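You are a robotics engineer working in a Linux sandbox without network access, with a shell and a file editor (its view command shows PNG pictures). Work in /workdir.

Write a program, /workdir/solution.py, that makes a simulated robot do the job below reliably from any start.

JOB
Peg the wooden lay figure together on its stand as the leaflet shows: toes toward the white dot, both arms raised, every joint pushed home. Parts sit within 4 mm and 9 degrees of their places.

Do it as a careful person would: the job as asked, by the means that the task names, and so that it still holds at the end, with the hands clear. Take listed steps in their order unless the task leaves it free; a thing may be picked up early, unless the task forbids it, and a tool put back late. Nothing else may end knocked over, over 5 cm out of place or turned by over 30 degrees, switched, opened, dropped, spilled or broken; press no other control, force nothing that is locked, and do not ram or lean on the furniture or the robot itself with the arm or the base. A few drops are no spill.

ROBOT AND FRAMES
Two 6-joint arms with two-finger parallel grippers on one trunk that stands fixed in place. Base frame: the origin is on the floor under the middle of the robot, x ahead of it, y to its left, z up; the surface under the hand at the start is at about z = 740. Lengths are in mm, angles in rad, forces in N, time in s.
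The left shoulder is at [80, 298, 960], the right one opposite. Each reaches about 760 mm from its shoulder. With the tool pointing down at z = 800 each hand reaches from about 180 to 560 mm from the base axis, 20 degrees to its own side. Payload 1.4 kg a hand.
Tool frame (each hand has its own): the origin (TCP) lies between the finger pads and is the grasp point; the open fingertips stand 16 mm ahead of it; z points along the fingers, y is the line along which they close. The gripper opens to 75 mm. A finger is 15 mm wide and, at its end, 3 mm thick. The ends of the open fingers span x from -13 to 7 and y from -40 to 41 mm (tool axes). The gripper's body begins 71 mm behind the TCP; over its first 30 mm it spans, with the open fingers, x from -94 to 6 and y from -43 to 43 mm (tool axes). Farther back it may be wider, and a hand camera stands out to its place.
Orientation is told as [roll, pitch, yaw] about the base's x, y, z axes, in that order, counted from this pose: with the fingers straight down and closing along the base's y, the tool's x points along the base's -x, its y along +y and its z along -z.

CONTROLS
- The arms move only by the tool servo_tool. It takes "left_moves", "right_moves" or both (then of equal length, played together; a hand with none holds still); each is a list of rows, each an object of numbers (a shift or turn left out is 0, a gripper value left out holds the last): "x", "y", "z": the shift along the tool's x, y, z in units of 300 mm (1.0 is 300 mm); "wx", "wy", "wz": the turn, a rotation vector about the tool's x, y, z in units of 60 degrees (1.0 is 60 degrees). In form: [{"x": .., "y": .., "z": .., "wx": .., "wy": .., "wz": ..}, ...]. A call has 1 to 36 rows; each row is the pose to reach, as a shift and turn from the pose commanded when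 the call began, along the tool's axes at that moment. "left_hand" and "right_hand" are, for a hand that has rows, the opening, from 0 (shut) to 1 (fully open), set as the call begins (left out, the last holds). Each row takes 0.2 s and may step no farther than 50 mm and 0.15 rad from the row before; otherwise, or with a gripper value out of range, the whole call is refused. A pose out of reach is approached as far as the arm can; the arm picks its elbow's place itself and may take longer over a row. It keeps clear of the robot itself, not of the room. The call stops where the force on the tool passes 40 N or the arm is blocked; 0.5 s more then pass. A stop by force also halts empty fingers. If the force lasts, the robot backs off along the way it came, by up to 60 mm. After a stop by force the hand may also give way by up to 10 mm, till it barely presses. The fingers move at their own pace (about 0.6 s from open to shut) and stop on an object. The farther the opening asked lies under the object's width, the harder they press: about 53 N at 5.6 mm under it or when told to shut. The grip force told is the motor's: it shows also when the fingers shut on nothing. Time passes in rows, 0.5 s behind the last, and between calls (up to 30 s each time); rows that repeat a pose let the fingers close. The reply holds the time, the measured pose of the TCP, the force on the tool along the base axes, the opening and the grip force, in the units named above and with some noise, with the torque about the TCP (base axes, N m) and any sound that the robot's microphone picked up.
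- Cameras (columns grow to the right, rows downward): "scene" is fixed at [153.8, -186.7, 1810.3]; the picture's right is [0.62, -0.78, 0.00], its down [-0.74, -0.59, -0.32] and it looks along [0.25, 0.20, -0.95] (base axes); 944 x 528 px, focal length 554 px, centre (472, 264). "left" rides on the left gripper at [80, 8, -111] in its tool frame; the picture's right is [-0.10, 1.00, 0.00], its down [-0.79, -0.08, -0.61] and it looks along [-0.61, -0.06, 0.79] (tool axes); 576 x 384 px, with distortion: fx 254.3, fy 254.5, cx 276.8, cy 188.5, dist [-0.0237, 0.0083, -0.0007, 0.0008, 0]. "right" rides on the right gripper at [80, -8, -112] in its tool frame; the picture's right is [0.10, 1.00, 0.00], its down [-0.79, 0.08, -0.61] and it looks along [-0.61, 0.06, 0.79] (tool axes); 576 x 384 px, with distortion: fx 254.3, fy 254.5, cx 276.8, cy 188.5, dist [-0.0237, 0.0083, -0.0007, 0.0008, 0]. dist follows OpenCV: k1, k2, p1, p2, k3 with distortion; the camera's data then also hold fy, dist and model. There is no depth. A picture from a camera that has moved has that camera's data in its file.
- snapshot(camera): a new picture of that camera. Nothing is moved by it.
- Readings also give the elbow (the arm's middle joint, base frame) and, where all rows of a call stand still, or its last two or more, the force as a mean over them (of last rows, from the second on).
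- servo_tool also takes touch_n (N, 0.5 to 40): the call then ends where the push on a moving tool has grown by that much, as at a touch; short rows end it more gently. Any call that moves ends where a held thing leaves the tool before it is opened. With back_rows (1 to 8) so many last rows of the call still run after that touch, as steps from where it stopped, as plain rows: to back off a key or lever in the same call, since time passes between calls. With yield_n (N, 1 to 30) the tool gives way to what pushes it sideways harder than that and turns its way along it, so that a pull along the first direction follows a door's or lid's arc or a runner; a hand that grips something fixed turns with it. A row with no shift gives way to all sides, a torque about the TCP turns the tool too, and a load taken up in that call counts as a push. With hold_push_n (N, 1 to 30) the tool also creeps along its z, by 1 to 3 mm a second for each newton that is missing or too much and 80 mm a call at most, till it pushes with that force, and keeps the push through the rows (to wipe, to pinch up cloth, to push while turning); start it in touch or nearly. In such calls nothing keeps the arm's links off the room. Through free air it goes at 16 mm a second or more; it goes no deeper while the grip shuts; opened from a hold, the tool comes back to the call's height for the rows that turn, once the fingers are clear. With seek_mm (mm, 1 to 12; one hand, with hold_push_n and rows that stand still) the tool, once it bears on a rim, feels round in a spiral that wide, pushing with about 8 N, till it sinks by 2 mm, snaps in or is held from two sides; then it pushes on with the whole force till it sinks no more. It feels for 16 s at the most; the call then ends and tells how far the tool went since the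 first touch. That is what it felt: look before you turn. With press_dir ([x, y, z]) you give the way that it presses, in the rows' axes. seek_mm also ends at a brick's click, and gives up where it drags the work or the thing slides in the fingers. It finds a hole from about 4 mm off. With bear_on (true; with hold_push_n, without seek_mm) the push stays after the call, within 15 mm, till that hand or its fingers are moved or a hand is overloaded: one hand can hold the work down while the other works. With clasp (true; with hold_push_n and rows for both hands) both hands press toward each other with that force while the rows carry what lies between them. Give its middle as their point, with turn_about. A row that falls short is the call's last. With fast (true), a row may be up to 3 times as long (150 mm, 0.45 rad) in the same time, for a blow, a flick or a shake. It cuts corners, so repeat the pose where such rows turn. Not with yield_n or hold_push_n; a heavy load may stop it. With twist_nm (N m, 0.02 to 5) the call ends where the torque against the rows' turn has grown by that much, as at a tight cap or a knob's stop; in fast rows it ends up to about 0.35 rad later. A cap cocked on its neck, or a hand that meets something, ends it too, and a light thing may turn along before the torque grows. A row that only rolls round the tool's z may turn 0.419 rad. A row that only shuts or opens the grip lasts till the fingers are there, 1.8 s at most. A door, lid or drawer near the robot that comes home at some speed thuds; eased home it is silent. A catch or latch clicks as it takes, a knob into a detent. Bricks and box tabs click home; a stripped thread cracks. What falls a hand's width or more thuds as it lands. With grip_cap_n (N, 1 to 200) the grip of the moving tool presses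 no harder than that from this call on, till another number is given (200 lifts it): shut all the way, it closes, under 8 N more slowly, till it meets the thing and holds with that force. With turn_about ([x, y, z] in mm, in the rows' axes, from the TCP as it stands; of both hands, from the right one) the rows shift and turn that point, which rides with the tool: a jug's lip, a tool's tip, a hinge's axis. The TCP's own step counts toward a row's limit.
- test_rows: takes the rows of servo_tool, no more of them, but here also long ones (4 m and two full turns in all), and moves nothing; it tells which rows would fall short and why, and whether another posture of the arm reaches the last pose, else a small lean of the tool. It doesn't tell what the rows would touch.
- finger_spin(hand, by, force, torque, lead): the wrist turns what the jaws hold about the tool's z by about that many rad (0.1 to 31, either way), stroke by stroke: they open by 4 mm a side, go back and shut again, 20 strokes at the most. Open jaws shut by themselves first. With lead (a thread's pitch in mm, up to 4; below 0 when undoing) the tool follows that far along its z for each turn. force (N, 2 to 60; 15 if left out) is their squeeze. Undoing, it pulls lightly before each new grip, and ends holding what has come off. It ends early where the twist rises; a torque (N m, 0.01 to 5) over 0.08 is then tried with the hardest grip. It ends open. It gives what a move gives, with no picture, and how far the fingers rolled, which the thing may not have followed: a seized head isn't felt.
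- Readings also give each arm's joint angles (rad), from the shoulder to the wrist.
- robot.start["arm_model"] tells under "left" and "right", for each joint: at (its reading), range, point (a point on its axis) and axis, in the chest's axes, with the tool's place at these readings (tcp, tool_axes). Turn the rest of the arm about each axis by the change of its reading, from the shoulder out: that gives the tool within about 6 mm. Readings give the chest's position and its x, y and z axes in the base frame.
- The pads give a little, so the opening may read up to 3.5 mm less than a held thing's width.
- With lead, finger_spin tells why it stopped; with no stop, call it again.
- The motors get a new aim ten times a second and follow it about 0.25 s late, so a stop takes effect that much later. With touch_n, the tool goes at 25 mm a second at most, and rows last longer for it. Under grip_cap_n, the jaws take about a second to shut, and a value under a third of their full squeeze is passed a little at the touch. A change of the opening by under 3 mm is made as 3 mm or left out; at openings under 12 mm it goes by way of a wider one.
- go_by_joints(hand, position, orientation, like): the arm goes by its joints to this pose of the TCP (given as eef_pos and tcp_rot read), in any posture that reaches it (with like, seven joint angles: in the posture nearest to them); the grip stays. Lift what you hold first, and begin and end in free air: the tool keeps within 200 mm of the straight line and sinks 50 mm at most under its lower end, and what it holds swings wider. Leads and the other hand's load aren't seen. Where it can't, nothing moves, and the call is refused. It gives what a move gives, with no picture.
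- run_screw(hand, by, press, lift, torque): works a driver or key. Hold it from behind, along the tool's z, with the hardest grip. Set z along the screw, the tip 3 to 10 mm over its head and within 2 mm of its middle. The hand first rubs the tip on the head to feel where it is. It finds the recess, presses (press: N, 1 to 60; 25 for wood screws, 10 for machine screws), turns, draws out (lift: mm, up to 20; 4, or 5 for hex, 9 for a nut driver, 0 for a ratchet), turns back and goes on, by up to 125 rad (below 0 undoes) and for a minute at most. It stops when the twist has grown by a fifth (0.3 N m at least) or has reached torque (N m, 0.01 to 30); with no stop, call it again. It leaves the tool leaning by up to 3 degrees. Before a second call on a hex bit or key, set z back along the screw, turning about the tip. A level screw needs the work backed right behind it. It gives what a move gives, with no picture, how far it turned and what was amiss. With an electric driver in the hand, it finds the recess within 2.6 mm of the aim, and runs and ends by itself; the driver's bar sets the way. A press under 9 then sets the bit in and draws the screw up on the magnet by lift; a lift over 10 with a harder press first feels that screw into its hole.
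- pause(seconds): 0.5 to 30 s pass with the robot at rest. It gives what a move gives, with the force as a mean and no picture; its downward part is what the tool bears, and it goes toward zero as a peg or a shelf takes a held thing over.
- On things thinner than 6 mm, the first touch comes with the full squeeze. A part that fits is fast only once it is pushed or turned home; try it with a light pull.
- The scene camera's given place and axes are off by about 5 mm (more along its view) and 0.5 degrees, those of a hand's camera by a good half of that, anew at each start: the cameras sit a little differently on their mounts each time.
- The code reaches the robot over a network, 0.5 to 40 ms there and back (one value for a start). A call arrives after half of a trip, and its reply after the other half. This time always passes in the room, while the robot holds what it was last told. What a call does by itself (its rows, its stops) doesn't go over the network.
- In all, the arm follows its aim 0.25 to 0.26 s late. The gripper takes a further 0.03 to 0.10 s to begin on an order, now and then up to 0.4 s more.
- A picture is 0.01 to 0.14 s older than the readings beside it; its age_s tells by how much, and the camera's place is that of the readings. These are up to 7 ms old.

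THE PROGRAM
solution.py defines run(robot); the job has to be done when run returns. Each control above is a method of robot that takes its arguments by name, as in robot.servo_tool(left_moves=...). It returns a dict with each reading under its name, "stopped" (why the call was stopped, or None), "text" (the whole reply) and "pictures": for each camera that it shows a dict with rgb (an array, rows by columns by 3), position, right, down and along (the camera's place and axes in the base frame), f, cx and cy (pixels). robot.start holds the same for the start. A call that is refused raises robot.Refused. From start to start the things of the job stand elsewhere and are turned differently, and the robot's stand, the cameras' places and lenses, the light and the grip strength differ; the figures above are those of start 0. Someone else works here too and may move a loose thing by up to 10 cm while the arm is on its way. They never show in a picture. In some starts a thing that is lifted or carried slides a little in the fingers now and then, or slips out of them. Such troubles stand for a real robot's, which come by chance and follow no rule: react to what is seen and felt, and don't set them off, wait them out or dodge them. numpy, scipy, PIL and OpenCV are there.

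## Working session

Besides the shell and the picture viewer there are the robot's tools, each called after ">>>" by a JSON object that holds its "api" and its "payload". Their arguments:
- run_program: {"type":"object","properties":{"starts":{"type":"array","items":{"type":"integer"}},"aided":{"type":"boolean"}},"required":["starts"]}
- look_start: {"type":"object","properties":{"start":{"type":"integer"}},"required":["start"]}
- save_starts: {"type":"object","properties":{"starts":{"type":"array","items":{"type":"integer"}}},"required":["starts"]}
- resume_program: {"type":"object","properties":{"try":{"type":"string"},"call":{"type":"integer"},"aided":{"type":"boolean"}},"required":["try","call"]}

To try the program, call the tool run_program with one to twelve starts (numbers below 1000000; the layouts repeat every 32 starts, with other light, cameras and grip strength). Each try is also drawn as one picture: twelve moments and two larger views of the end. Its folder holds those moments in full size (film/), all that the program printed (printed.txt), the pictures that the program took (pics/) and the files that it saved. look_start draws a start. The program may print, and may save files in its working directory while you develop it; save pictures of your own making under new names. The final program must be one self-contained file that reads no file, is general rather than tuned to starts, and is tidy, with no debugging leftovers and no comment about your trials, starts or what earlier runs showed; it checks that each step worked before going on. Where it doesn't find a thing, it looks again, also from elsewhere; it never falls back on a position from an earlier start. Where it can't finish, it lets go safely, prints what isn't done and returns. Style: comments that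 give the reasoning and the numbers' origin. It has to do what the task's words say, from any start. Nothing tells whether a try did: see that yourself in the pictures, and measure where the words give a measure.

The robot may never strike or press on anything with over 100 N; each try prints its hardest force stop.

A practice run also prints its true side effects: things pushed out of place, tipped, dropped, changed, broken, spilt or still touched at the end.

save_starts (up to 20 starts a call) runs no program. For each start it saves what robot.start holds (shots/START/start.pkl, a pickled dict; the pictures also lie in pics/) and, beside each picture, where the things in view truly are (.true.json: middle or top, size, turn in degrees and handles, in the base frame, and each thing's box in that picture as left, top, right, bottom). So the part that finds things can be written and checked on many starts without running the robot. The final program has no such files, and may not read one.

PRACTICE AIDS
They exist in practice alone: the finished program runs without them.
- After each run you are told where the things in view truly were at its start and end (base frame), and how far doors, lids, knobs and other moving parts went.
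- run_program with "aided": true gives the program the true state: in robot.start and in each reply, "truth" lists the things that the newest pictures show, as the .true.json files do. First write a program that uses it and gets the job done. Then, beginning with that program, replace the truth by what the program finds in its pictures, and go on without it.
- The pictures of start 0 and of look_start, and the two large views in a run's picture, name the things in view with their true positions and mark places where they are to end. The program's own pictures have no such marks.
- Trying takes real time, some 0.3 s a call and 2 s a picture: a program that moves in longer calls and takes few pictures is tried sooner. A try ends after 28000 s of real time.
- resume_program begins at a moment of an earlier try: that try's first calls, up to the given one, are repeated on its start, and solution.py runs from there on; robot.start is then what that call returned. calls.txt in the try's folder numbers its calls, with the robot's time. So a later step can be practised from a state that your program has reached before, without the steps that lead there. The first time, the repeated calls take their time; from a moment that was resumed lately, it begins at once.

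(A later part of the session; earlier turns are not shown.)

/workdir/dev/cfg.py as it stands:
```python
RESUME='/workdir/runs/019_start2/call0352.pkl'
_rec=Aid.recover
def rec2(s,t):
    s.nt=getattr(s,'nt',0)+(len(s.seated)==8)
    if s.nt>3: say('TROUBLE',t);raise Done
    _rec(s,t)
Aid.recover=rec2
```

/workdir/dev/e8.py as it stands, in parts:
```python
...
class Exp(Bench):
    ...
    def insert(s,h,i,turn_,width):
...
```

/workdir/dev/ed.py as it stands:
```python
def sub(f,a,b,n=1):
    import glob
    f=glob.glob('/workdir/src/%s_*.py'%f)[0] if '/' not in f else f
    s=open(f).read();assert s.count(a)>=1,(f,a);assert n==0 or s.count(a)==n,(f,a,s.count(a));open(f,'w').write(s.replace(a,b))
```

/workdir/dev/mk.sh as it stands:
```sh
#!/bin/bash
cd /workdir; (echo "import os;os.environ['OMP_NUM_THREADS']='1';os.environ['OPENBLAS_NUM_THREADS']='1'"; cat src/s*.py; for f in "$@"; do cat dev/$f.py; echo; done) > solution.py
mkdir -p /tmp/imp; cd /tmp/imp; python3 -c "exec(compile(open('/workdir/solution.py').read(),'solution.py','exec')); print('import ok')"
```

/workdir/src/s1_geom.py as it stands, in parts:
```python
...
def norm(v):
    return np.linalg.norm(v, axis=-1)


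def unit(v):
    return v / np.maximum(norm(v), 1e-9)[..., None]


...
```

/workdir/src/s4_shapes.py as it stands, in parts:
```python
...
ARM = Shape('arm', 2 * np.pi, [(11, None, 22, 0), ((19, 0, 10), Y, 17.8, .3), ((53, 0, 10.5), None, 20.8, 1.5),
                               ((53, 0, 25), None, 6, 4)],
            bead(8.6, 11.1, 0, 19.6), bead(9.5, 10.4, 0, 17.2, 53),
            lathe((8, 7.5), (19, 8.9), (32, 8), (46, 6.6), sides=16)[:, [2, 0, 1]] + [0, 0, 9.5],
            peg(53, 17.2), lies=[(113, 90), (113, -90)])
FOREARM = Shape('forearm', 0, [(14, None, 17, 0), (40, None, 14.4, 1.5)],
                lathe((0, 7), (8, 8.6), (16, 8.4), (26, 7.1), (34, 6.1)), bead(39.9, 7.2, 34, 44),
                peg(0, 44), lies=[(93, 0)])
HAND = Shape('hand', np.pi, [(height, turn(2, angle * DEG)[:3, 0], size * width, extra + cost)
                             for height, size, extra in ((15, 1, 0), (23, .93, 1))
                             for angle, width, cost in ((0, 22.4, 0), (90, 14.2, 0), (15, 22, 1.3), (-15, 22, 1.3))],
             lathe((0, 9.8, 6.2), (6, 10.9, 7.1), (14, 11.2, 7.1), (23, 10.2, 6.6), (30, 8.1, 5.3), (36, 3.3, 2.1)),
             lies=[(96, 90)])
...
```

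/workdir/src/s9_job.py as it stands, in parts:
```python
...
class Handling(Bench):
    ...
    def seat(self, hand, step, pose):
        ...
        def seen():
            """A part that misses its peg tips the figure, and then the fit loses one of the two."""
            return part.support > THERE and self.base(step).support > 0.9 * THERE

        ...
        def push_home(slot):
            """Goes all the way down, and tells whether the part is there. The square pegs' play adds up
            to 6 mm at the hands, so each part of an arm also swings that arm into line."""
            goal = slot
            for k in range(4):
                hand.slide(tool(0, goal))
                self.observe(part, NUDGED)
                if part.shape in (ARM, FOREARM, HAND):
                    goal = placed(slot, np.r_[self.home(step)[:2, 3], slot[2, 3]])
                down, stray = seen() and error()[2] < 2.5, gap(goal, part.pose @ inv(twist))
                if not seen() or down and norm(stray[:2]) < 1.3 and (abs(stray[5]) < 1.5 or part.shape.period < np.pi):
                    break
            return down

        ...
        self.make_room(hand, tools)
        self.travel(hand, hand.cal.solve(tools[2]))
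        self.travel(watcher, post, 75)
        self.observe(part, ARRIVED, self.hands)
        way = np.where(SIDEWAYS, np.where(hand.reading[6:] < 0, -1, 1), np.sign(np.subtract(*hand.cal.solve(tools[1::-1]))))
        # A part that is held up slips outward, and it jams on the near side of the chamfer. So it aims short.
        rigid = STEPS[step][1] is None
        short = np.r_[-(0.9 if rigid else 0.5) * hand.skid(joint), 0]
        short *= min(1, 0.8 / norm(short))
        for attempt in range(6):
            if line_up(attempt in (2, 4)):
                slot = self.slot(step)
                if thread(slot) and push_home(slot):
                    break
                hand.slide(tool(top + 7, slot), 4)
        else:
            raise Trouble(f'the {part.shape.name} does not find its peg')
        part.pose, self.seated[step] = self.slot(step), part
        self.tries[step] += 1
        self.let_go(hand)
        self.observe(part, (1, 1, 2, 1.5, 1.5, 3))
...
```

```bash
cd /workdir; cat src/s6_hand.py
```

```text
# ---------------------------------------------------------------------------------------------
# The arms: their bulk, and moving them despite soft, sticky joints
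# ---------------------------------------------------------------------------------------------

def ball_row(a, b, radius, count):
    return np.c_[np.linspace(a, b, count), np.full(count, radius)]


def ball_gap(a, a_radii, b, b_radii):
    """The least distance between two sets of balls, or between the sets of two stacks."""
    square = (a ** 2).sum(-1)[..., None] + (b ** 2).sum(-1)[..., None, :] - 2 * a @ np.swapaxes(b, -1, -2)
    return (np.sqrt(np.maximum(square, 0)) - a_radii[:, None] - b_radii).min((-2, -1))


# A finger is a wedge. By its z in the tool frame: how far it reaches toward -x, and its thickness.
WEDGE_Z = (-50, -42, -31, -22, -11, 0, 10, 16)
WEDGE_X = (-94, -66, -52, -44, -34, -24, -15, -8)
WEDGE_THICK = (23.5, 21, 16, 12.5, 8.2, 5.7, 3.8, 3)
# Balls (x, y, z, radius) that cover the links, by joint frame, as seen with the other hand's camera.
LINK_BALLS = {0: np.array([(0, 0, -50, 46)]),
              1: ball_row((0, 0, 0), (0, 0, 264), 46, 6),
              2: ball_row((-50, 0, 40), (-60, 0, 245), 42, 6),
              3: np.array([(0, 0, 35, 42), (-48, 0, 68, 44), (-78, 0, 68, 44)]),
              6: np.r_[ball_row((-45, 0, -100), (-45, 0, -185), 32, 4), [(-85, 0, -93, 20)],
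                       ball_row((-5, 0, -120), (65, 0, -120), 12, 5)]}
CAMERA_BALL = np.array([84, 8, -119, 17])
# So many of these balls make the shoulder and upper arm, and so many the arm as far as the wrist.
UPPER_ARM, TO_WRIST = 7, 16
# The plate that both arms stand on, in the base frame, with 10 mm to spare.
TRUNK_LOW, TRUNK_HIGH = np.array([-200, -445, 790]), np.array([178, 445, 880])

# The stand's disc and the ring of blocks that hold it: radius and height.
STAND_TIERS = ((65, 20), (84, 8))
# A run-up that takes each joint through its play and moves the tool by a few mm.
RUN_UP = np.array([.4, .25, .25, .5, .6, .8]) * DEG
# Shoulder and elbow have this much more friction when they lift the outstretched arm.
LIFTING = np.array([0, .3, .3, 0, 0, 0]) * DEG
SIDEWAYS = np.array([True, False, False, False, True, True])
# N m per rad, as measured by pressing on the mat. The wrist is by far the softest.
STIFFNESS = np.array([380., 400., 330., 12., 12., 12.])
# Roughly how much room each joint sweeps as it turns, and the range of postures that detours go through.
SWEEP = np.array([2, 2, 1.5, 1, 1, .7])
EASY_POSTURES = np.array([(-1.2, -.5, .7, -1., -1.3, -1.9), (1.2, 1.3, 2.3, 1.4, 1.3, 1.9)])


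def jaw_distance(p, opening, solid=False):
    """The distance of points, in the tool frame, from the fingers and the gripper's front; with
    solid, the room between the fingers counts as theirs."""
    x, z, out = p[..., 0], p[..., 2], abs(p[..., 1]) - opening / 2
    beyond = np.stack([np.maximum(x - 6.5, 0.75 * (np.interp(z, WEDGE_Z, WEDGE_X) - x)),
                       np.maximum(-out - 99 * solid, 0.94 * (out - np.interp(z, WEDGE_Z, WEDGE_THICK))),
                       np.maximum(z - 16.5, -60 - z)], -1)
    finger = norm(np.maximum(beyond, 0)) + np.minimum(beyond.max(-1), 0)
    wide = max(45, opening / 2 + 24)
    return np.minimum(finger, box_distance(p, np.array([-96, -wide, -86]), np.array([7, wide, -49])))


@functools.lru_cache(64)
def jaw_points(opening, across=2):
    """Points along the edges of the fingers and the gripper's front; with more across, on the faces too."""
    half, wide = opening / 2, max(45, opening / 2 + 24)
    points = [(x, s * (half + y), z) for z, back, thick in zip(WEDGE_Z, WEDGE_X, WEDGE_THICK)
              for x in np.linspace(6.5, back, across) for y in (0, thick) for s in (1, -1) if y or z > -20]
    return np.array(points + list(itertools.product((-96, -45, 7), (-wide, 0, wide), (-49, -86))), float)


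@functools.cache
def jaw_shape(opening, whole):
    """The gripper as it hides things in pictures: its fingers and front, or the whole of it."""
    points = jaw_points(opening)
    pieces = [points[(points[:, 1] * s > 0) & (points[:, 2] > -45)] for s in (1, -1)]
    pieces.append(points[points[:, 2] < -45])
    if whole:
        pieces += [block((-80, -34, -215), (-10, 34, -86)), block((-10, -25, -138), (102, 25, -100))]
    return Shape('gripper', 0, [], *[Piece(corners, OTHER) for corners in pieces])


def subdivide(path, step, swing):
    """The joint path with points between, at most step mm and swing rad apart at the tool."""
    path = np.asarray(path)
    out = [path[:1]]
    for a, b in zip(path[:-1], path[1:]):
        tools = forward(np.linspace(a, b, 9))
        moves = gap(tools[:-1], tools[1:])
        size = max(8 * norm(moves[:, :3]).max() / step, 8 * norm(moves[:, 3:]).max() * DEG / swing,
                   abs(b - a).max() / (1.3 * swing))
        out.append(np.linspace(a, b, int(np.ceil(max(size, 1))) + 1)[1:])
    return np.concatenate(out)


class Hand:
    """One arm. It is moved by true joint angles, which become rows for the robot's own kinematics."""

    def __init__(self, robot, name):
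        self.robot, self.name, self.side = robot, name, SIDE[name]
        self.cal = Calibration(self.side)
        first_joint = robot.start['arm_model'][name]['point'][0]
        self.base = shift(*np.round(robot.start['chest position']) + [first_joint[0], first_joint[1], 0])
        self.command = self.told_pose(robot.start)
        self.reading = np.r_[backward(inv(self.base) @ self.command), np.zeros(6)]
        # How far each joint stops short of its command, going down and going up; learnt while moving.
        self.friction = np.tile(np.array([.2, .25, .25, .6, .55, .6]) * DEG, (2, 1))
        self.other, self.astray, self.lens = None, False, View(robot.start['pictures'][name])
        # The part in the fingers, and its pose in the tool frame.
        self.held = self.hold = None
        # What pictures have shown the calibration to miss in this posture, in the tool frame.
        self.drift = np.eye(4)
        # The tool pose that the hand is making for, and those at which something has gone wrong.
        self.aim, self.failed = None, []
        self.note(robot.start)

    def told_pose(self, reply):
        M = shift(*reply[self.name + '_eef_pos'])
        M[:3, :3] = Rotation.from_euler('xyz', reply[self.name + '_tcp_rot']).as_matrix() @ np.diag([-1, 1, -1])
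        return M

    def leaned(self, reading, q):
        """The reading after the motors have gone to q: they cross their play before the links follow."""
        return np.r_[q, np.clip(reading[6:] + (q - reading[:6]) / self.cal.play, -1, 1)]

    def note(self, reply):
        a, s = reply[self.name + '_joint angles'], -self.side
        q = np.array([s * a[0], a[1], a[3], a[4], s * (a[5] - np.pi / 2), s * a[6]])
        by_pose = backward(inv(self.base) @ self.told_pose(reply))
        self.reading = self.leaned(self.reading, (q + by_pose) / 2 if abs(q - by_pose).max() < 0.005 else q)
        self.angles = list(a)
        self.width = reply[self.name + '_grip_width']
        self.squeeze = reply[self.name + '_finger_force']
        self.force = np.array(reply[self.name + '_force'], float)

    @property
    def joints(self):
        return self.cal.joints(self.reading)

    @property
    def pose(self):
        return self.cal.tool(self.joints) @ self.drift

    @property
    def load(self):
        """The held part as balls in the tool frame."""
        return np.zeros((0, 4)) if self.held is None else moved_balls(self.hold, self.held.shape.balls)

    @property
    def empty(self):
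        return self.width < 2 or self.squeeze < 2

    @property
    def from_base(self):
        return self.cal.root @ inv(self.base)

    def look(self, picture=None):
        """A new picture, placed by the calibration. Its camera data are the finest reading there is."""
        view = View(picture or self.robot.snapshot(camera=self.name)['pictures'][self.name])
        self.reading = self.leaned(self.reading, backward(inv(self.base) @ view.told @ inv(nominal_mount(self.side))))
        view.hand, view.reading, view.opening = self, self.reading, self.width
        self.cal.place(view)
        return view

    def adopt(self, view):
        """Takes the pose of the newest picture for the true one."""
        self.drift = inv(self.cal.tool(self.joints)) @ view.pose @ inv(self.cal.mount)

    def balls(self, joints):
        frames = link_frames(joints)
        balls = [(frames[k], b) for k, b in LINK_BALLS.items()] + [(frames[6], CAMERA_BALL[None] * [1, self.side, 1, 1])]
        return (np.concatenate([carry(self.cal.root @ F, b[:, :3]) for F, b in balls], -2),
                np.concatenate([b[:, 3] for _, b in balls]))

    def bulk(self, joints=None):
        """The whole arm and its load as balls, for the other arm to keep away from."""
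        joints = self.joints if joints is None else joints
        centres, radii = self.balls(joints)
        jaws = jaw_points(self.width)
        at_tool = np.r_[np.c_[jaws, np.full(len(jaws), 8.)], self.load]
        return np.r_[np.c_[centres, radii], moved_balls(self.cal.tool(joints), at_tool)]

    def skid(self, point):
        """How far (mm) a point of the tool slips sideways for each mm that an obstacle holds it up."""
        J = self.cal.root[:3, :3] @ jacobian(self.joints, carry(inv(self.cal.root), point))[:3]
        give = J / STIFFNESS @ J[2]
        return give[:2] / give[2]

    def send(self, commands, opening=None, **options):
        """Plays motor angles, one set to a row; returns the last reply."""
        if opening is not None:
            options[self.name + '_hand'] = float(np.clip(opening / 75, 0, 1))
        commands = subdivide(np.r_[backward(inv(self.base) @ self.command)[None], commands], 48, 0.145)[1:]
        poses = self.base @ forward(commands)
        for first in range(0, len(poses), 36):
            batch = poses[first:first + 36]
            rows = [dict(zip(('x', 'y', 'z', 'wx', 'wy', 'wz'), map(float, v)))
                    for v in gap(self.command, batch) / [300, 300, 300, 60, 60, 60]]
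            reply = self.robot.servo_tool(**{self.name + '_moves': rows}, **options)
            self.command = batch[-1]
            # A stop of one arm sets the command of both to where they are.
            for hand in (self, self.other) if 'pose is now the measured' in reply['text'] else ():
                hand.command = hand.told_pose(reply)
            if 'out of reach' in reply['text'] and not reply['stopped']:
                self.command, self.astray = self.told_pose(reply), True
                reply['stopped'] = 'out of reach'
            if reply['stopped']:
                break
        return reply

    def anchor(self):
        """Rows count from the commanded pose, which is not told after a row fell short. This sets it."""
        self.astray = False
        angles = Rotation.from_matrix(self.command[:3, :3] @ np.diag([-1, 1, -1])).as_euler('xyz')
        try:
            self.note(self.robot.go_by_joints(hand=self.name, position=self.command[:3, 3].tolist(),
                                              orientation=angles.tolist(), like=self.angles))
        except self.robot.Refused:
            self.astray = True

    def plan_motors(self, path):
        """For each step of a path: the command that overcomes friction and play, and the reading to come."""
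        reading, joints, commands = self.reading, self.joints, []
        for goal, bend in zip(path, self.cal.bend(path)):
            way = np.clip((goal - joints) / (0.04 * DEG), -1, 1)
            lean = reading[6:] + abs(way) * (np.sign(way) - reading[6:])
            reading, joints = np.r_[goal - bend + self.cal.play * lean, lean], goal
            commands.append(reading[:6] + way * np.where(way > 0, self.friction[1], self.friction[0]))
        return np.array(commands), reading, way

    def follow(self, rows, opening=None, learn=0.2):
        """Goes through true joint angles, one set to a row, and comes to rest at the last."""
        commands, expected, way = self.plan_motors(rows)
        reply = self.send(np.r_[commands, commands[-1:]], opening)
        if not reply['stopped']:
            self.reading = expected
        self.note(reply)
        if self.held and reply['stopped']:
            # The fingers take a moment to shut on nothing.
            self.note(self.robot.pause(seconds=1.5))
        if self.held and self.empty:
            raise Slipped(f'the {self.held.shape.name} has left the {self.name} hand')
        if reply['stopped']:
            raise Trouble(f'the {self.name} arm {reply["stopped"]}')
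        short = (expected[:6] - self.reading[:6]) * way
        if abs(short).max() < DEG:
            self.friction += learn * short * np.array([way < -0.9, way > 0.9])

    def line(self, goal, spacing):
        """The joint path along the straight line to a tool pose."""
        start = self.pose
        way = gap(start, goal)
        count = int(np.ceil(max(norm(way[:3]) / spacing, norm(way[3:]) / 4, 1)))
        path = self.cal.solve(start @ motion(way * np.linspace(0, 1, count + 1)[1:, None]) @ inv(self.drift))
        if slack(path).min() < -0.05:
            raise NoWay(f'the {self.name} arm does not reach')
        return path

    def move(self, goal, spacing=12.):
        self.follow(self.line(goal, spacing))

    def creep(self, goal, way):
        """A short move in free air that ends with each joint going the given way. Play and friction
        then act alike each time, so what a picture has told of the arm's error goes on holding."""
        joints = self.line(goal, np.inf)[-1]
        for _ in range(3):
            self.follow(joints - np.outer([1, 1, 0.4, 0], way * RUN_UP + (way > 0) * LIFTING), learn=0.4)
            miss = self.pose[:3, 3] - goal[:3, 3]
            if norm(miss[:2]) < 0.8 and abs(miss[2]) < 2.5:
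                break

    def slide(self, goal, spacing=2.5):
        """A slow move along a peg. The joints that set the tool sideways don't turn back across
        their play for the sake of a fraction of a millimetre."""
        path, joints = self.line(goal, spacing), self.joints
        held_back = SIDEWAYS & ((path[-1] - joints) * self.reading[6:] < 0) & (abs(path[-1] - joints) < RUN_UP / 2)
        self.follow(np.where(held_back, joints, path), learn=0)

    def set_opening(self, opening, squeeze=200):
        """Moves the fingers alone: a row that stands still lasts until they are there. A squeeze (N)
        of 200 is as hard as they can."""
        still = np.tile(backward(inv(self.base) @ self.command), (1 if squeeze == 200 else 8, 1))
        self.note(self.send(still, opening, grip_cap_n=squeeze))


class Space:
    """What one arm has to keep clear of: balls, the table, the mat, the leaflet and the trunk."""

    def __init__(self, hand, balls, leaflet):
        self.hand, self.balls = hand, balls
        # Whether the fingers have to stay over the mat as well.
        self.fenced = False
        self.boxes = [(np.eye(4), np.array([-900, -900, -100]), np.array([900, 900, TABLE_Z])),
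                      (np.eye(4), np.r_[MAT_LOW, -100], np.r_[MAT_HIGH, 0]),
                      (inv(hand.from_base), TRUNK_LOW, TRUNK_HIGH),
                      leaflet]

    def clearance(self, joints, opening, load=None, solid=True, walls=True):
        """The least distance (mm) for each posture. The load is balls in the tool frame.

        The calibration is poorer away from the fingers, so the links count as 4 mm nearer."""
        hand = self.hand
        least = np.empty(len(joints))
        for first in range(0, len(joints), 400):
            some = joints[first:first + 400]
            tools = hand.cal.tool(some)
            centres, radii = hand.balls(some)
            radii = radii + 4
            if load is not None:
                centres, radii = np.concatenate([centres, carry(tools, load[:, :3])], 1), np.r_[radii, load[:, 3]]
            # The upper arm stands on the trunk, so it is left out of what has to clear the walls.
            jaws = jaw_points(opening)
            points = np.concatenate([centres[:, UPPER_ARM:], carry(tools, jaws)], 1)
            sizes = np.r_[radii[UPPER_ARM:], np.zeros(len(jaws))]
            found = [np.full(len(some), 100.)]
            if self.fenced:
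                found.append(-off_mat(tools[:, :3, 3]) / 2)
            if walls:
                # The hand against its own upper arm: no calibration comes in, so it needs less of a margin.
                hand_on = slice(TO_WRIST - UPPER_ARM, None)
                found.append(ball_gap(points[:, hand_on], sizes[hand_on], centres[:, :UPPER_ARM], radii[:UPPER_ARM]) + 14)
                found += [(box_distance(carry(M, points), low, high) - sizes).min(1) for M, low, high in self.boxes]
                found += [(np.maximum(norm(points[..., :2]) - radius, points[..., 2] - top) - sizes).min(1)
                          for radius, top in STAND_TIERS]
            near = cKDTree(points.reshape(-1, 3)[::2]).query(self.balls[:, :3])[0] - self.balls[:, 3]
            balls = self.balls[(near < 110) | (self.balls[:, 2] > 150)]
            if len(balls):
                found.append((jaw_distance(carry(inv(tools), balls[:, :3]), opening, solid) - balls[:, 3]).min(1))
                found.append(ball_gap(centres, radii, balls[:, :3], balls[:, 3]))
            least[first:first + 400] = np.min(found, 0)
        return least

    def free(self, path, opening, load, margin):
        """Whether a joint path keeps the margin; near its ends it may be as tight as they are."""
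        path = subdivide(path, 7, 0.04)
        if self.clearance(path[3::6], opening, load).min(initial=0) < -15:
            return False
        room = self.clearance(path, opening, load)
        steps = np.arange(len(path))
        allowed = np.minimum(margin, np.minimum(room[0] - 0.7 + 0.8 * steps, room[-1] - 0.7 + 0.8 * steps[::-1]))
        return (room >= allowed).all()

    def route(self, start, goal, opening, load, margin):
        """A joint path between two postures: straight if that is free, else the shortest detour found."""
        if self.free([start, goal], opening, load, margin):
            return np.array([start, goal])
        cal, random = self.hand.cal, np.random.default_rng(0)

        def retreats(joints):
            """Postures near an end: higher up, drawn back along the fingers, and so on."""
            tool = cal.tool(joints)
            moves = np.r_[[UP * d for d in (40, 90, 150)], [-tool[:3, 2] * d for d in (50, 110)],
                          random.normal(0, 50, (30, 3)) + 30 * UP - 40 * tool[:3, 2]]
            options = cal.solve(placed(np.tile(tool, (len(moves), 1, 1)), tool[:3, 3] + moves))
            options = options[slack(options) > 0.03]
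            options = (q for q in options[self.clearance(options, opening, load) > margin + 4]
                       if self.free([joints, q], opening, load, margin))
            return [joints] + list(itertools.islice(options, 7))

        folded = [None] + [np.array([q1, -0.2, 1.9, 0.9, 0, (start[5] + goal[5]) / 2])
                           for q1 in ((start[0] + goal[0]) / 2, start[0], goal[0], 0.3 * self.hand.side)]
        paths = [np.array([q for q in (start, a, via, b, goal) if q is not None])
                 for a, via, b in itertools.product(retreats(start), folded, retreats(goal))]
        paths.sort(key=lambda path: norm(np.diff(path, axis=0) * SWEEP).sum())
        for path in paths[1:]:
            path = path[np.r_[True, abs(np.diff(path, axis=0)).max(1) > 0]]
            if self.clearance((path[1:] + path[:-1]) / 2, opening, load).min() > 0 and \
                    self.free(path, opening, load, margin):
                return path
        return None

    def wander(self, start, goal, opening, load, margin):
        """For a way out of a pocket: grows a tree of free postures from each end until the two meet."""
        random = np.random.default_rng(0)
        trees = [[(self.clearance(q[None], opening, load)[0], [q])] for q in (start, goal)]
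        for k in range(160):
            ends = [np.array([path[-1] for _, path in tree]) for tree in trees]
            tree, nodes = trees[k % 2], ends[k % 2]
            aims = np.r_[random.uniform(*EASY_POSTURES, (10, 6)), random.choice(ends[1 - k % 2], 5),
                         random.choice(nodes, 15) + random.normal(0, .3, (15, 6))]
            near = cdist(aims * SWEEP, nodes * SWEEP).argmin(1)
            steps = 0.3 * unit((aims - nodes[near]) * SWEEP) / SWEEP
            ways = nodes[near, None] + steps[:, None] * np.linspace(0, 1, 9)[1:, None]
            rooms = self.clearance(ways.reshape(-1, 6), opening, load).reshape(len(ways), -1)
            for (room, path), q, along in zip([tree[i] for i in near], ways[:, -1], rooms):
                if along.min() > min(margin, room - 0.5) and slack(q) > 0.03 and norm(link_frames(q)[5][:2, 3]) > 130:
                    tree.append((along[-1], path + [q]))
            i, j = np.unravel_index(cdist(*[q * SWEEP for q in ends]).argmin(), [len(q) for q in ends])
            if self.free([ends[0][i], ends[1][j]], opening, load, margin):
                rest, path = trees[0][i][1][1:] + trees[1][j][1][::-1], [start]
                while rest:
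                    n = next((n for n in range(len(rest))[:0:-1] if self.free([path[-1], rest[n]], opening, load, margin)), 0)
                    path, rest = path + [rest[n]], rest[n + 1:]
        return None

    def paced(self, path, opening, load):
        """Rows along a route. The arm trails its rows and so cuts corners: it goes slowly where there
        is little room, and each corner gets a row of its own."""
        rows = []
        for leg in zip(path[:-1], path[1:]):
            fine = subdivide(leg, 4, 0.0125)
            pace = np.clip(self.clearance(fine, opening, load) / 4.5, 3, 10)
            times = np.r_[0, np.cumsum(1 / pace[1:])]
            shares = np.interp(np.linspace(0, times[-1], int(times[-1]) + 2)[1:], times, np.linspace(0, 1, len(fine)))
            rows += list(leg[0] + np.outer(np.r_[shares, 1], leg[1] - leg[0]))
        return np.array(rows[:-1])
```

View /workdir/runs/029_start2/s0677_13.jpg

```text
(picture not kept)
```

```bash
cd /workdir; cat dev/ed.py; python3 - <<'E'
import sys;sys.path.insert(0,'dev')
from ed import sub
sub('s9_',"""                if not seen() or down and norm(stray[:2]) < 1.3 and (abs(stray[5]) < 1.5 or part.shape.period < np.pi):""",
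"""                if down and norm(stray[:2]) < 1.3 and (abs(stray[5]) < 1.5 or part.shape.period < np.pi):""")
sub('s9_',"""        short *= min(1, 0.8 / norm(short))
""","""        short *= min(1, 0.8 / norm(short))
        if part.shape in (ARM, FOREARM, HAND):
            # Here it is the peg that gives way, since the lightest touch leans the figure outward.
            short = np.r_[0.6 * unit(joint[:2]), 0]
""")
E
: > dev/cfg.py; dev/mk.sh rec state tiles aid cfg
```

```text
def sub(f,a,b,n=1):
    import glob
    f=glob.glob('/workdir/src/%s_*.py'%f)[0] if '/' not in f else f
    s=open(f).read();assert s.count(a)>=1,(f,a);assert n==0 or s.count(a)==n,(f,a,s.count(a));open(f,'w').write(s.replace(a,b))
import okTraceback (most recent call last):
  File "<stdin>", line 3, in <module>
  File "/workdir/dev/ed.py", line 3, in sub
    f=glob.glob('/workdir/src/%s_*.py'%f)[0] if '/' not in f else f
      ~~~~~~~~~~~~~~~~~~~~~~~~~~~~~~~~~~~^^^
IndexError: list index out of range
```

```bash
cd /workdir; python3 - <<'E'
import sys;sys.path.insert(0,'dev')
from ed import sub
sub('s9',"""                if not seen() or down and norm(stray[:2]) < 1.3 and (abs(stray[5]) < 1.5 or part.shape.period < np.pi):""",
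"""                if down and norm(stray[:2]) < 1.3 and (abs(stray[5]) < 1.5 or part.shape.period < np.pi):""")
sub('s9',"""        short *= min(1, 0.8 / norm(short))
""","""        short *= min(1, 0.8 / norm(short))
        if part.shape in (ARM, FOREARM, HAND):
            # Here it is the peg that gives way, since the lightest touch leans the figure outward.
            short = np.r_[0.6 * unit(joint[:2]), 0]
""")
E
dev/mk.sh rec state tiles aid cfg
```

```text
import ok
```

>>> {"api": "run_program", "payload": {"starts": [0,1,4,5,6,10], "aided": true}}

```text
start 0: the program ran to its end; ended at 1112 s after 797 calls; force stops 1, the hardest at 40 N; side effects: none; picture: runs/030_start0/film.png
truly, at the start (base frame, mm): figure foot middle [470.0, 405.0, 767.0], turned -90.0 degrees; figure foot middle [410.0, 1.0, 767.0], turned 33.0 degrees; figure shin middle [635.0, 268.0, 777.0], turned 5.0 degrees; figure shin middle [350.0, 65.0, 788.0], turned -87.0 degrees; figure thigh middle [551.0, 342.0, 790.0], turned -38.0 degrees; figure thigh middle [331.0, -84.0, 790.0], turned 55.0 degrees; figure pelvis middle [301.0, 221.0, 775.0], turned 165.0 degrees; figure waist ball middle [500.0, -91.0, 768.0], turned -3.0 degrees; figure torso middle [339.0, 443.0, 786.0], turned -79.0 degrees; figure neck middle [575.0, 279.0, 765.0], turned -2.0 degrees; figure head middle [504.0, -266.0, 773.0], turned 149.0 degrees; figure arm middle [376.0, 272.0, 766.0], turned -177.0 degrees; figure arm middle [390.0, -234.0, 766.0], turned -118.0 degrees; figure forearm middle [396.0, 351.0, 779.0], turned -102.0 degrees; figure forearm middle [506.0, -161.0, 779.0], turned -2.0 degrees; figure hand middle [568.0, 407.0, 769.0], turned 62.0 degrees
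truly, at the end (base frame, mm): figure foot middle [494.0, 99.0, 787.0], turned -90.0 degrees; figure foot middle [494.0, 61.0, 787.0], turned -90.0 degrees; figure shin middle [508.0, 99.0, 829.0], turned -59.0 degrees; figure shin middle [508.0, 61.0, 829.0], turned -58.0 degrees; figure thigh middle [508.0, 99.0, 893.0], turned -69.0 degrees; figure thigh middle [508.0, 61.0, 893.0], turned 38.0 degrees; figure pelvis middle [508.0, 80.0, 944.0], turned 90.0 degrees; figure waist ball middle [508.0, 80.0, 973.0], turned 0.0 degrees; figure torso middle [508.0, 80.0, 1013.0], turned -90.0 degrees; figure neck middle [508.0, 80.0, 1050.0], turned -7.0 degrees; figure head middle [509.0, 80.0, 1075.0], turned -1.0 degrees; figure arm middle [508.0, 138.0, 1032.0], turned 90.0 degrees; figure arm middle [508.0, 21.0, 1032.0], turned -90.0 degrees; figure forearm middle [509.0, 166.0, 1062.0], turned -90.0 degrees; figure forearm middle [508.0, -6.0, 1062.0], turned 20.0 degrees; figure hand middle [509.0, 166.0, 1096.0], turned 89.0 degrees
Setback: the right arm stopped in row 4 (right hand): the force on the tool passed its limit at 40 N (the readings are from after the stop); the commanded pose is now the measured one.
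Setback: the head has left the left hand.
Setback: the right arm does not reach.
The figure is complete.

start 1: the program ran to its end; ended at 998 s after 719 calls; force stops 0; side effects: none; picture: runs/030_start1/film.png
truly, at the start (base frame, mm): figure foot middle [694.0, 266.0, 767.0], turned -72.0 degrees; figure foot middle [458.0, -35.0, 767.0], turned -84.0 degrees; figure shin middle [568.0, 459.0, 788.0], turned -128.0 degrees; figure shin middle [517.0, 85.0, 788.0], turned -21.0 degrees; figure thigh middle [470.0, 431.0, 790.0], turned -22.0 degrees; figure thigh middle [683.0, -223.0, 790.0], turned -95.0 degrees; figure pelvis middle [374.0, 315.0, 772.0], turned 176.0 degrees; figure waist ball middle [409.0, 37.0, 768.0], turned 69.0 degrees; figure torso middle [668.0, 425.0, 786.0], turned -14.0 degrees; figure neck middle [496.0, 336.0, 765.0], turned 146.0 degrees; figure head middle [491.0, -111.0, 773.0], turned 34.0 degrees; figure arm middle [544.0, 260.0, 766.0], turned 46.0 degrees; figure arm middle [461.0, -240.0, 766.0], turned 79.0 degrees; figure forearm middle [674.0, 180.0, 779.0], turned 29.0 degrees; figure forearm middle [585.0, -166.0, 779.0], turned -63.0 degrees; figure hand middle [568.0, 178.0, 769.0], turned 129.0 degrees
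truly, at the end (base frame, mm): figure foot middle [594.0, 61.0, 787.0], turned -90.0 degrees; figure foot middle [594.0, 99.0, 787.0], turned -90.0 degrees; figure shin middle [608.0, 99.0, 829.0], turned -153.0 degrees; figure shin middle [608.0, 61.0, 829.0], turned 62.0 degrees; figure thigh middle [608.0, 100.0, 893.0], turned -78.0 degrees; figure thigh middle [608.0, 61.0, 893.0], turned -79.0 degrees; figure pelvis middle [608.0, 80.0, 944.0], turned 90.0 degrees; figure waist ball middle [608.0, 80.0, 973.0], turned 90.0 degrees; figure torso middle [608.0, 80.0, 1013.0], turned -90.0 degrees; figure neck middle [608.0, 80.0, 1050.0], turned 109.0 degrees; figure head middle [608.0, 80.0, 1075.0], turned -4.0 degrees; figure arm middle [608.0, 22.0, 1032.0], turned -90.0 degrees; figure arm middle [607.0, 139.0, 1032.0], turned 90.0 degrees; figure forearm middle [607.0, 166.0, 1062.0], turned 58.0 degrees; figure forearm middle [608.0, -6.0, 1062.0], turned -111.0 degrees; figure hand middle [607.0, 167.0, 1096.0], turned 91.0 degrees
Setback: the fingers closed to 0.0 mm on the hand, not to 21.
The figure is complete.

start 4: the program ran to its end; ended at 1454 s after 899 calls; force stops 0; side effects: lf hand1 on the floor; picture: runs/030_start4/film.png
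truly, at the start (base frame, mm): figure foot middle [358.0, 265.0, 767.0], turned 59.0 degrees; figure foot middle [460.0, -184.0, 767.0], turned 144.0 degrees; figure shin middle [590.0, 338.0, 777.0], turned 54.0 degrees; figure shin middle [447.0, -91.0, 788.0], turned 148.0 degrees; figure thigh middle [366.0, 432.0, 790.0], turned 62.0 degrees; figure thigh middle [341.0, 27.0, 790.0], turned -3.0 degrees; figure pelvis middle [252.0, -28.0, 775.0], turned 171.0 degrees; figure waist ball middle [347.0, -200.0, 768.0], turned 2.0 degrees; figure torso middle [417.0, 350.0, 786.0], turned -169.0 degrees; figure neck middle [588.0, 279.0, 754.0], turned -43.0 degrees; figure head middle [333.0, -30.0, 773.0], turned 24.0 degrees; figure arm middle [267.0, 301.0, 766.0], turned -87.0 degrees; figure arm middle [296.0, -269.0, 766.0], turned 55.0 degrees; figure forearm middle [570.0, 453.0, 768.0], turned -169.0 degrees; figure forearm middle [384.0, -141.0, 779.0], turned 103.0 degrees; figure hand middle [593.0, 386.0, 746.0], turned 85.0 degrees
truly, at the end (base frame, mm): figure foot middle [444.0, 99.0, 787.0], turned -90.0 degrees; figure thigh middle [458.0, 100.0, 893.0], turned -112.0 degrees; figure pelvis middle [458.0, 80.0, 944.0], turned -90.0 degrees; figure waist ball middle [457.0, 81.0, 973.0], turned 0.0 degrees; figure torso middle [457.0, 81.0, 1013.0], turned 90.0 degrees; figure neck middle [457.0, 81.0, 1050.0], turned -106.0 degrees; figure head middle [457.0, 81.0, 1075.0], turned 35.0 degrees; figure arm middle [457.0, 22.0, 1032.0], turned -90.0 degrees; figure arm middle [457.0, 139.0, 1032.0], turned 90.0 degrees; figure forearm middle [457.0, 167.0, 1062.0], turned 120.0 degrees; figure forearm middle [458.0, -5.0, 1062.0], turned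 110.0 degrees; figure hand middle [282.0, -78.0, 757.0], turned 31.0 degrees; figure board middle [398.0, 80.0, 749.0], turned -90.0 degrees; figure stand middle [458.0, 80.0, 844.0], turned -90.0 degrees
Setback: the hand has left the right hand.
Setback: not to be found: hand.
Setback: the fingers closed to 0.0 mm on the hand, not to 21.
Setback: not to be found: hand.
Setback: not to be found: hand.
Not done, or not seen to be home: hand, hand.

start 5: the program ran to its end; ended at 1138 s after 761 calls; force stops 0; side effects: none; picture: runs/030_start5/film.png
truly, at the start (base frame, mm): figure foot middle [300.0, 50.0, 767.0], turned -104.0 degrees; figure foot middle [226.0, -250.0, 767.0], turned -164.0 degrees; figure shin middle [318.0, 116.0, 788.0], turned -105.0 degrees; figure shin middle [329.0, -419.0, 788.0], turned -174.0 degrees; figure thigh middle [427.0, 249.0, 790.0], turned 70.0 degrees; figure thigh middle [426.0, -401.0, 790.0], turned -104.0 degrees; figure pelvis middle [207.0, -109.0, 775.0], turned 84.0 degrees; figure waist ball middle [389.0, -188.0, 768.0], turned 5.0 degrees; figure torso middle [567.0, 239.0, 759.0], turned -91.0 degrees; figure neck middle [414.0, 124.0, 765.0], turned -163.0 degrees; figure head middle [461.0, -225.0, 773.0], turned 113.0 degrees; figure arm middle [341.0, 194.0, 766.0], turned -34.0 degrees; figure arm middle [269.0, -395.0, 766.0], turned -105.0 degrees; figure forearm middle [525.0, 1.0, 768.0], turned -99.0 degrees; figure forearm middle [310.0, -124.0, 779.0], turned 127.0 degrees; figure hand middle [534.0, 57.0, 758.0], turned 73.0 degrees
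truly, at the end (base frame, mm): figure foot middle [394.0, -89.0, 787.0], turned -90.0 degrees; figure foot middle [394.0, -51.0, 787.0], turned -90.0 degrees; figure shin middle [408.0, -51.0, 829.0], turned -71.0 degrees; figure shin middle [408.0, -89.0, 829.0], turned -118.0 degrees; figure thigh middle [408.0, -51.0, 893.0], turned -78.0 degrees; figure thigh middle [408.0, -89.0, 893.0], turned 22.0 degrees; figure pelvis middle [408.0, -70.0, 944.0], turned 91.0 degrees; figure waist ball middle [408.0, -70.0, 973.0], turned -89.0 degrees; figure torso middle [408.0, -70.0, 1013.0], turned -90.0 degrees; figure neck middle [408.0, -70.0, 1050.0], turned -168.0 degrees; figure head middle [408.0, -70.0, 1075.0], turned 69.0 degrees; figure arm middle [408.0, -129.0, 1032.0], turned -90.0 degrees; figure arm middle [408.0, -12.0, 1032.0], turned 90.0 degrees; figure forearm middle [408.0, 16.0, 1062.0], turned -11.0 degrees; figure leaflet middle [625.0, -293.0, 873.0], turned -90.0 degrees; figure board middle [348.0, -70.0, 749.0], turned -90.0 degrees
Setback: the fingers closed to 0.0 mm on the foot, not to 6.
Setback: the forearm has left the right hand.
Setback: the left arm does not reach.
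The figure is complete.

start 6: the program ran to its end; ended at 1058 s after 736 calls; force stops 0; side effects: none; picture: runs/030_start6/film.png
truly, at the start (base frame, mm): figure foot middle [333.0, 408.0, 767.0], turned 93.0 degrees; figure foot middle [418.0, -295.0, 767.0], turned 15.0 degrees; figure shin middle [419.0, 317.0, 788.0], turned 95.0 degrees; figure shin middle [365.0, -16.0, 788.0], turned -1.0 degrees; figure thigh middle [550.0, 194.0, 752.0], turned 93.0 degrees; figure thigh middle [412.0, -216.0, 790.0], turned 150.0 degrees; figure pelvis middle [201.0, 145.0, 775.0], turned 95.0 degrees; figure waist ball middle [270.0, 65.0, 768.0], turned 5.0 degrees; figure torso middle [492.0, 445.0, 786.0], turned -74.0 degrees; figure neck middle [343.0, 357.0, 765.0], turned 176.0 degrees; figure head middle [411.0, -94.0, 773.0], turned -13.0 degrees; figure arm middle [339.0, 296.0, 766.0], turned -107.0 degrees; figure arm middle [377.0, -163.0, 766.0], turned 178.0 degrees; figure forearm middle [404.0, 276.0, 779.0], turned 40.0 degrees; figure forearm middle [215.0, 26.0, 779.0], turned 107.0 degrees; figure hand middle [546.0, 284.0, 758.0], turned -54.0 degrees
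truly, at the end (base frame, mm): figure foot middle [394.0, 99.0, 787.0], turned -90.0 degrees; figure foot middle [394.0, 61.0, 787.0], turned -90.0 degrees; figure shin middle [408.0, 99.0, 829.0], turned -59.0 degrees; figure shin middle [408.0, 61.0, 829.0], turned 28.0 degrees; figure thigh middle [408.0, 99.0, 893.0], turned -178.0 degrees; figure thigh middle [408.0, 61.0, 893.0], turned -176.0 degrees; figure pelvis middle [408.0, 80.0, 944.0], turned 89.0 degrees; figure waist ball middle [408.0, 80.0, 973.0], turned -91.0 degrees; figure torso middle [407.0, 80.0, 1013.0], turned 90.0 degrees; figure arm middle [407.0, 22.0, 1032.0], turned -90.0 degrees; figure forearm middle [407.0, -6.0, 1062.0], turned 0.0 degrees; figure hand middle [408.0, 166.0, 1096.0], turned -92.0 degrees; figure hand middle [408.0, -6.0, 1096.0], turned 85.0 degrees; figure board middle [348.0, 80.0, 749.0], turned -90.0 degrees; figure stand middle [408.0, 80.0, 844.0], turned -90.0 degrees
Setback: the thigh has left the left hand.
The figure is complete.

start 10: the program ran to its end; ended at 1066 s after 867 calls; force stops 0; side effects: none; picture: runs/030_start10/film.png
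truly, at the start (base frame, mm): figure foot middle [575.0, 163.0, 767.0], turned 72.0 degrees; figure foot middle [454.0, -215.0, 767.0], turned 151.0 degrees; figure shin middle [501.0, 4.0, 788.0], turned 175.0 degrees; figure shin middle [386.0, -115.0, 788.0], turned 93.0 degrees; figure thigh middle [702.0, 189.0, 779.0], turned 151.0 degrees; figure thigh middle [689.0, -113.0, 779.0], turned -136.0 degrees; figure pelvis middle [318.0, -13.0, 769.0], turned 103.0 degrees; figure waist ball middle [359.0, -174.0, 768.0], turned -113.0 degrees; figure torso middle [620.0, 236.0, 786.0], turned 138.0 degrees; figure neck middle [535.0, 215.0, 765.0], turned 136.0 degrees; figure head middle [450.0, -285.0, 773.0], turned 81.0 degrees; figure arm middle [545.0, 112.0, 766.0], turned -172.0 degrees; figure arm middle [442.0, -368.0, 766.0], turned 163.0 degrees; figure forearm middle [360.0, 177.0, 779.0], turned 45.0 degrees; figure forearm middle [367.0, -438.0, 779.0], turned -25.0 degrees; figure hand middle [391.0, 252.0, 769.0], turned -25.0 degrees
truly, at the end (base frame, mm): figure foot middle [544.0, -101.0, 787.0], turned -90.0 degrees; figure foot middle [544.0, -139.0, 787.0], turned -90.0 degrees; figure shin middle [558.0, -139.0, 829.0], turned -161.0 degrees; figure shin middle [558.0, -100.0, 829.0], turned 44.0 degrees; figure thigh middle [558.0, -101.0, 893.0], turned 84.0 degrees; figure thigh middle [558.0, -139.0, 893.0], turned -110.0 degrees; figure pelvis middle [558.0, -120.0, 944.0], turned 91.0 degrees; figure waist ball middle [558.0, -120.0, 973.0], turned -89.0 degrees; figure torso middle [558.0, -120.0, 1013.0], turned 91.0 degrees; figure neck middle [558.0, -120.0, 1050.0], turned 128.0 degrees; figure head middle [557.0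, -120.0, 1075.0], turned 61.0 degrees; figure arm middle [557.0, -61.0, 1032.0], turned 91.0 degrees; figure arm middle [559.0, -178.0, 1032.0], turned -89.0 degrees; figure forearm middle [556.0, -34.0, 1062.0], turned -11.0 degrees; figure forearm middle [559.0, -205.0, 1062.0], turned 68.0 degrees; figure hand middle [559.0, -206.0, 1096.0], turned -90.0 degrees
Setback: the fingers closed to 14.1 mm on the neck, not to 6.
Setback: the arm has left the right hand.
Setback: the right arm does not reach.
Not done, or not seen to be home: head.
```

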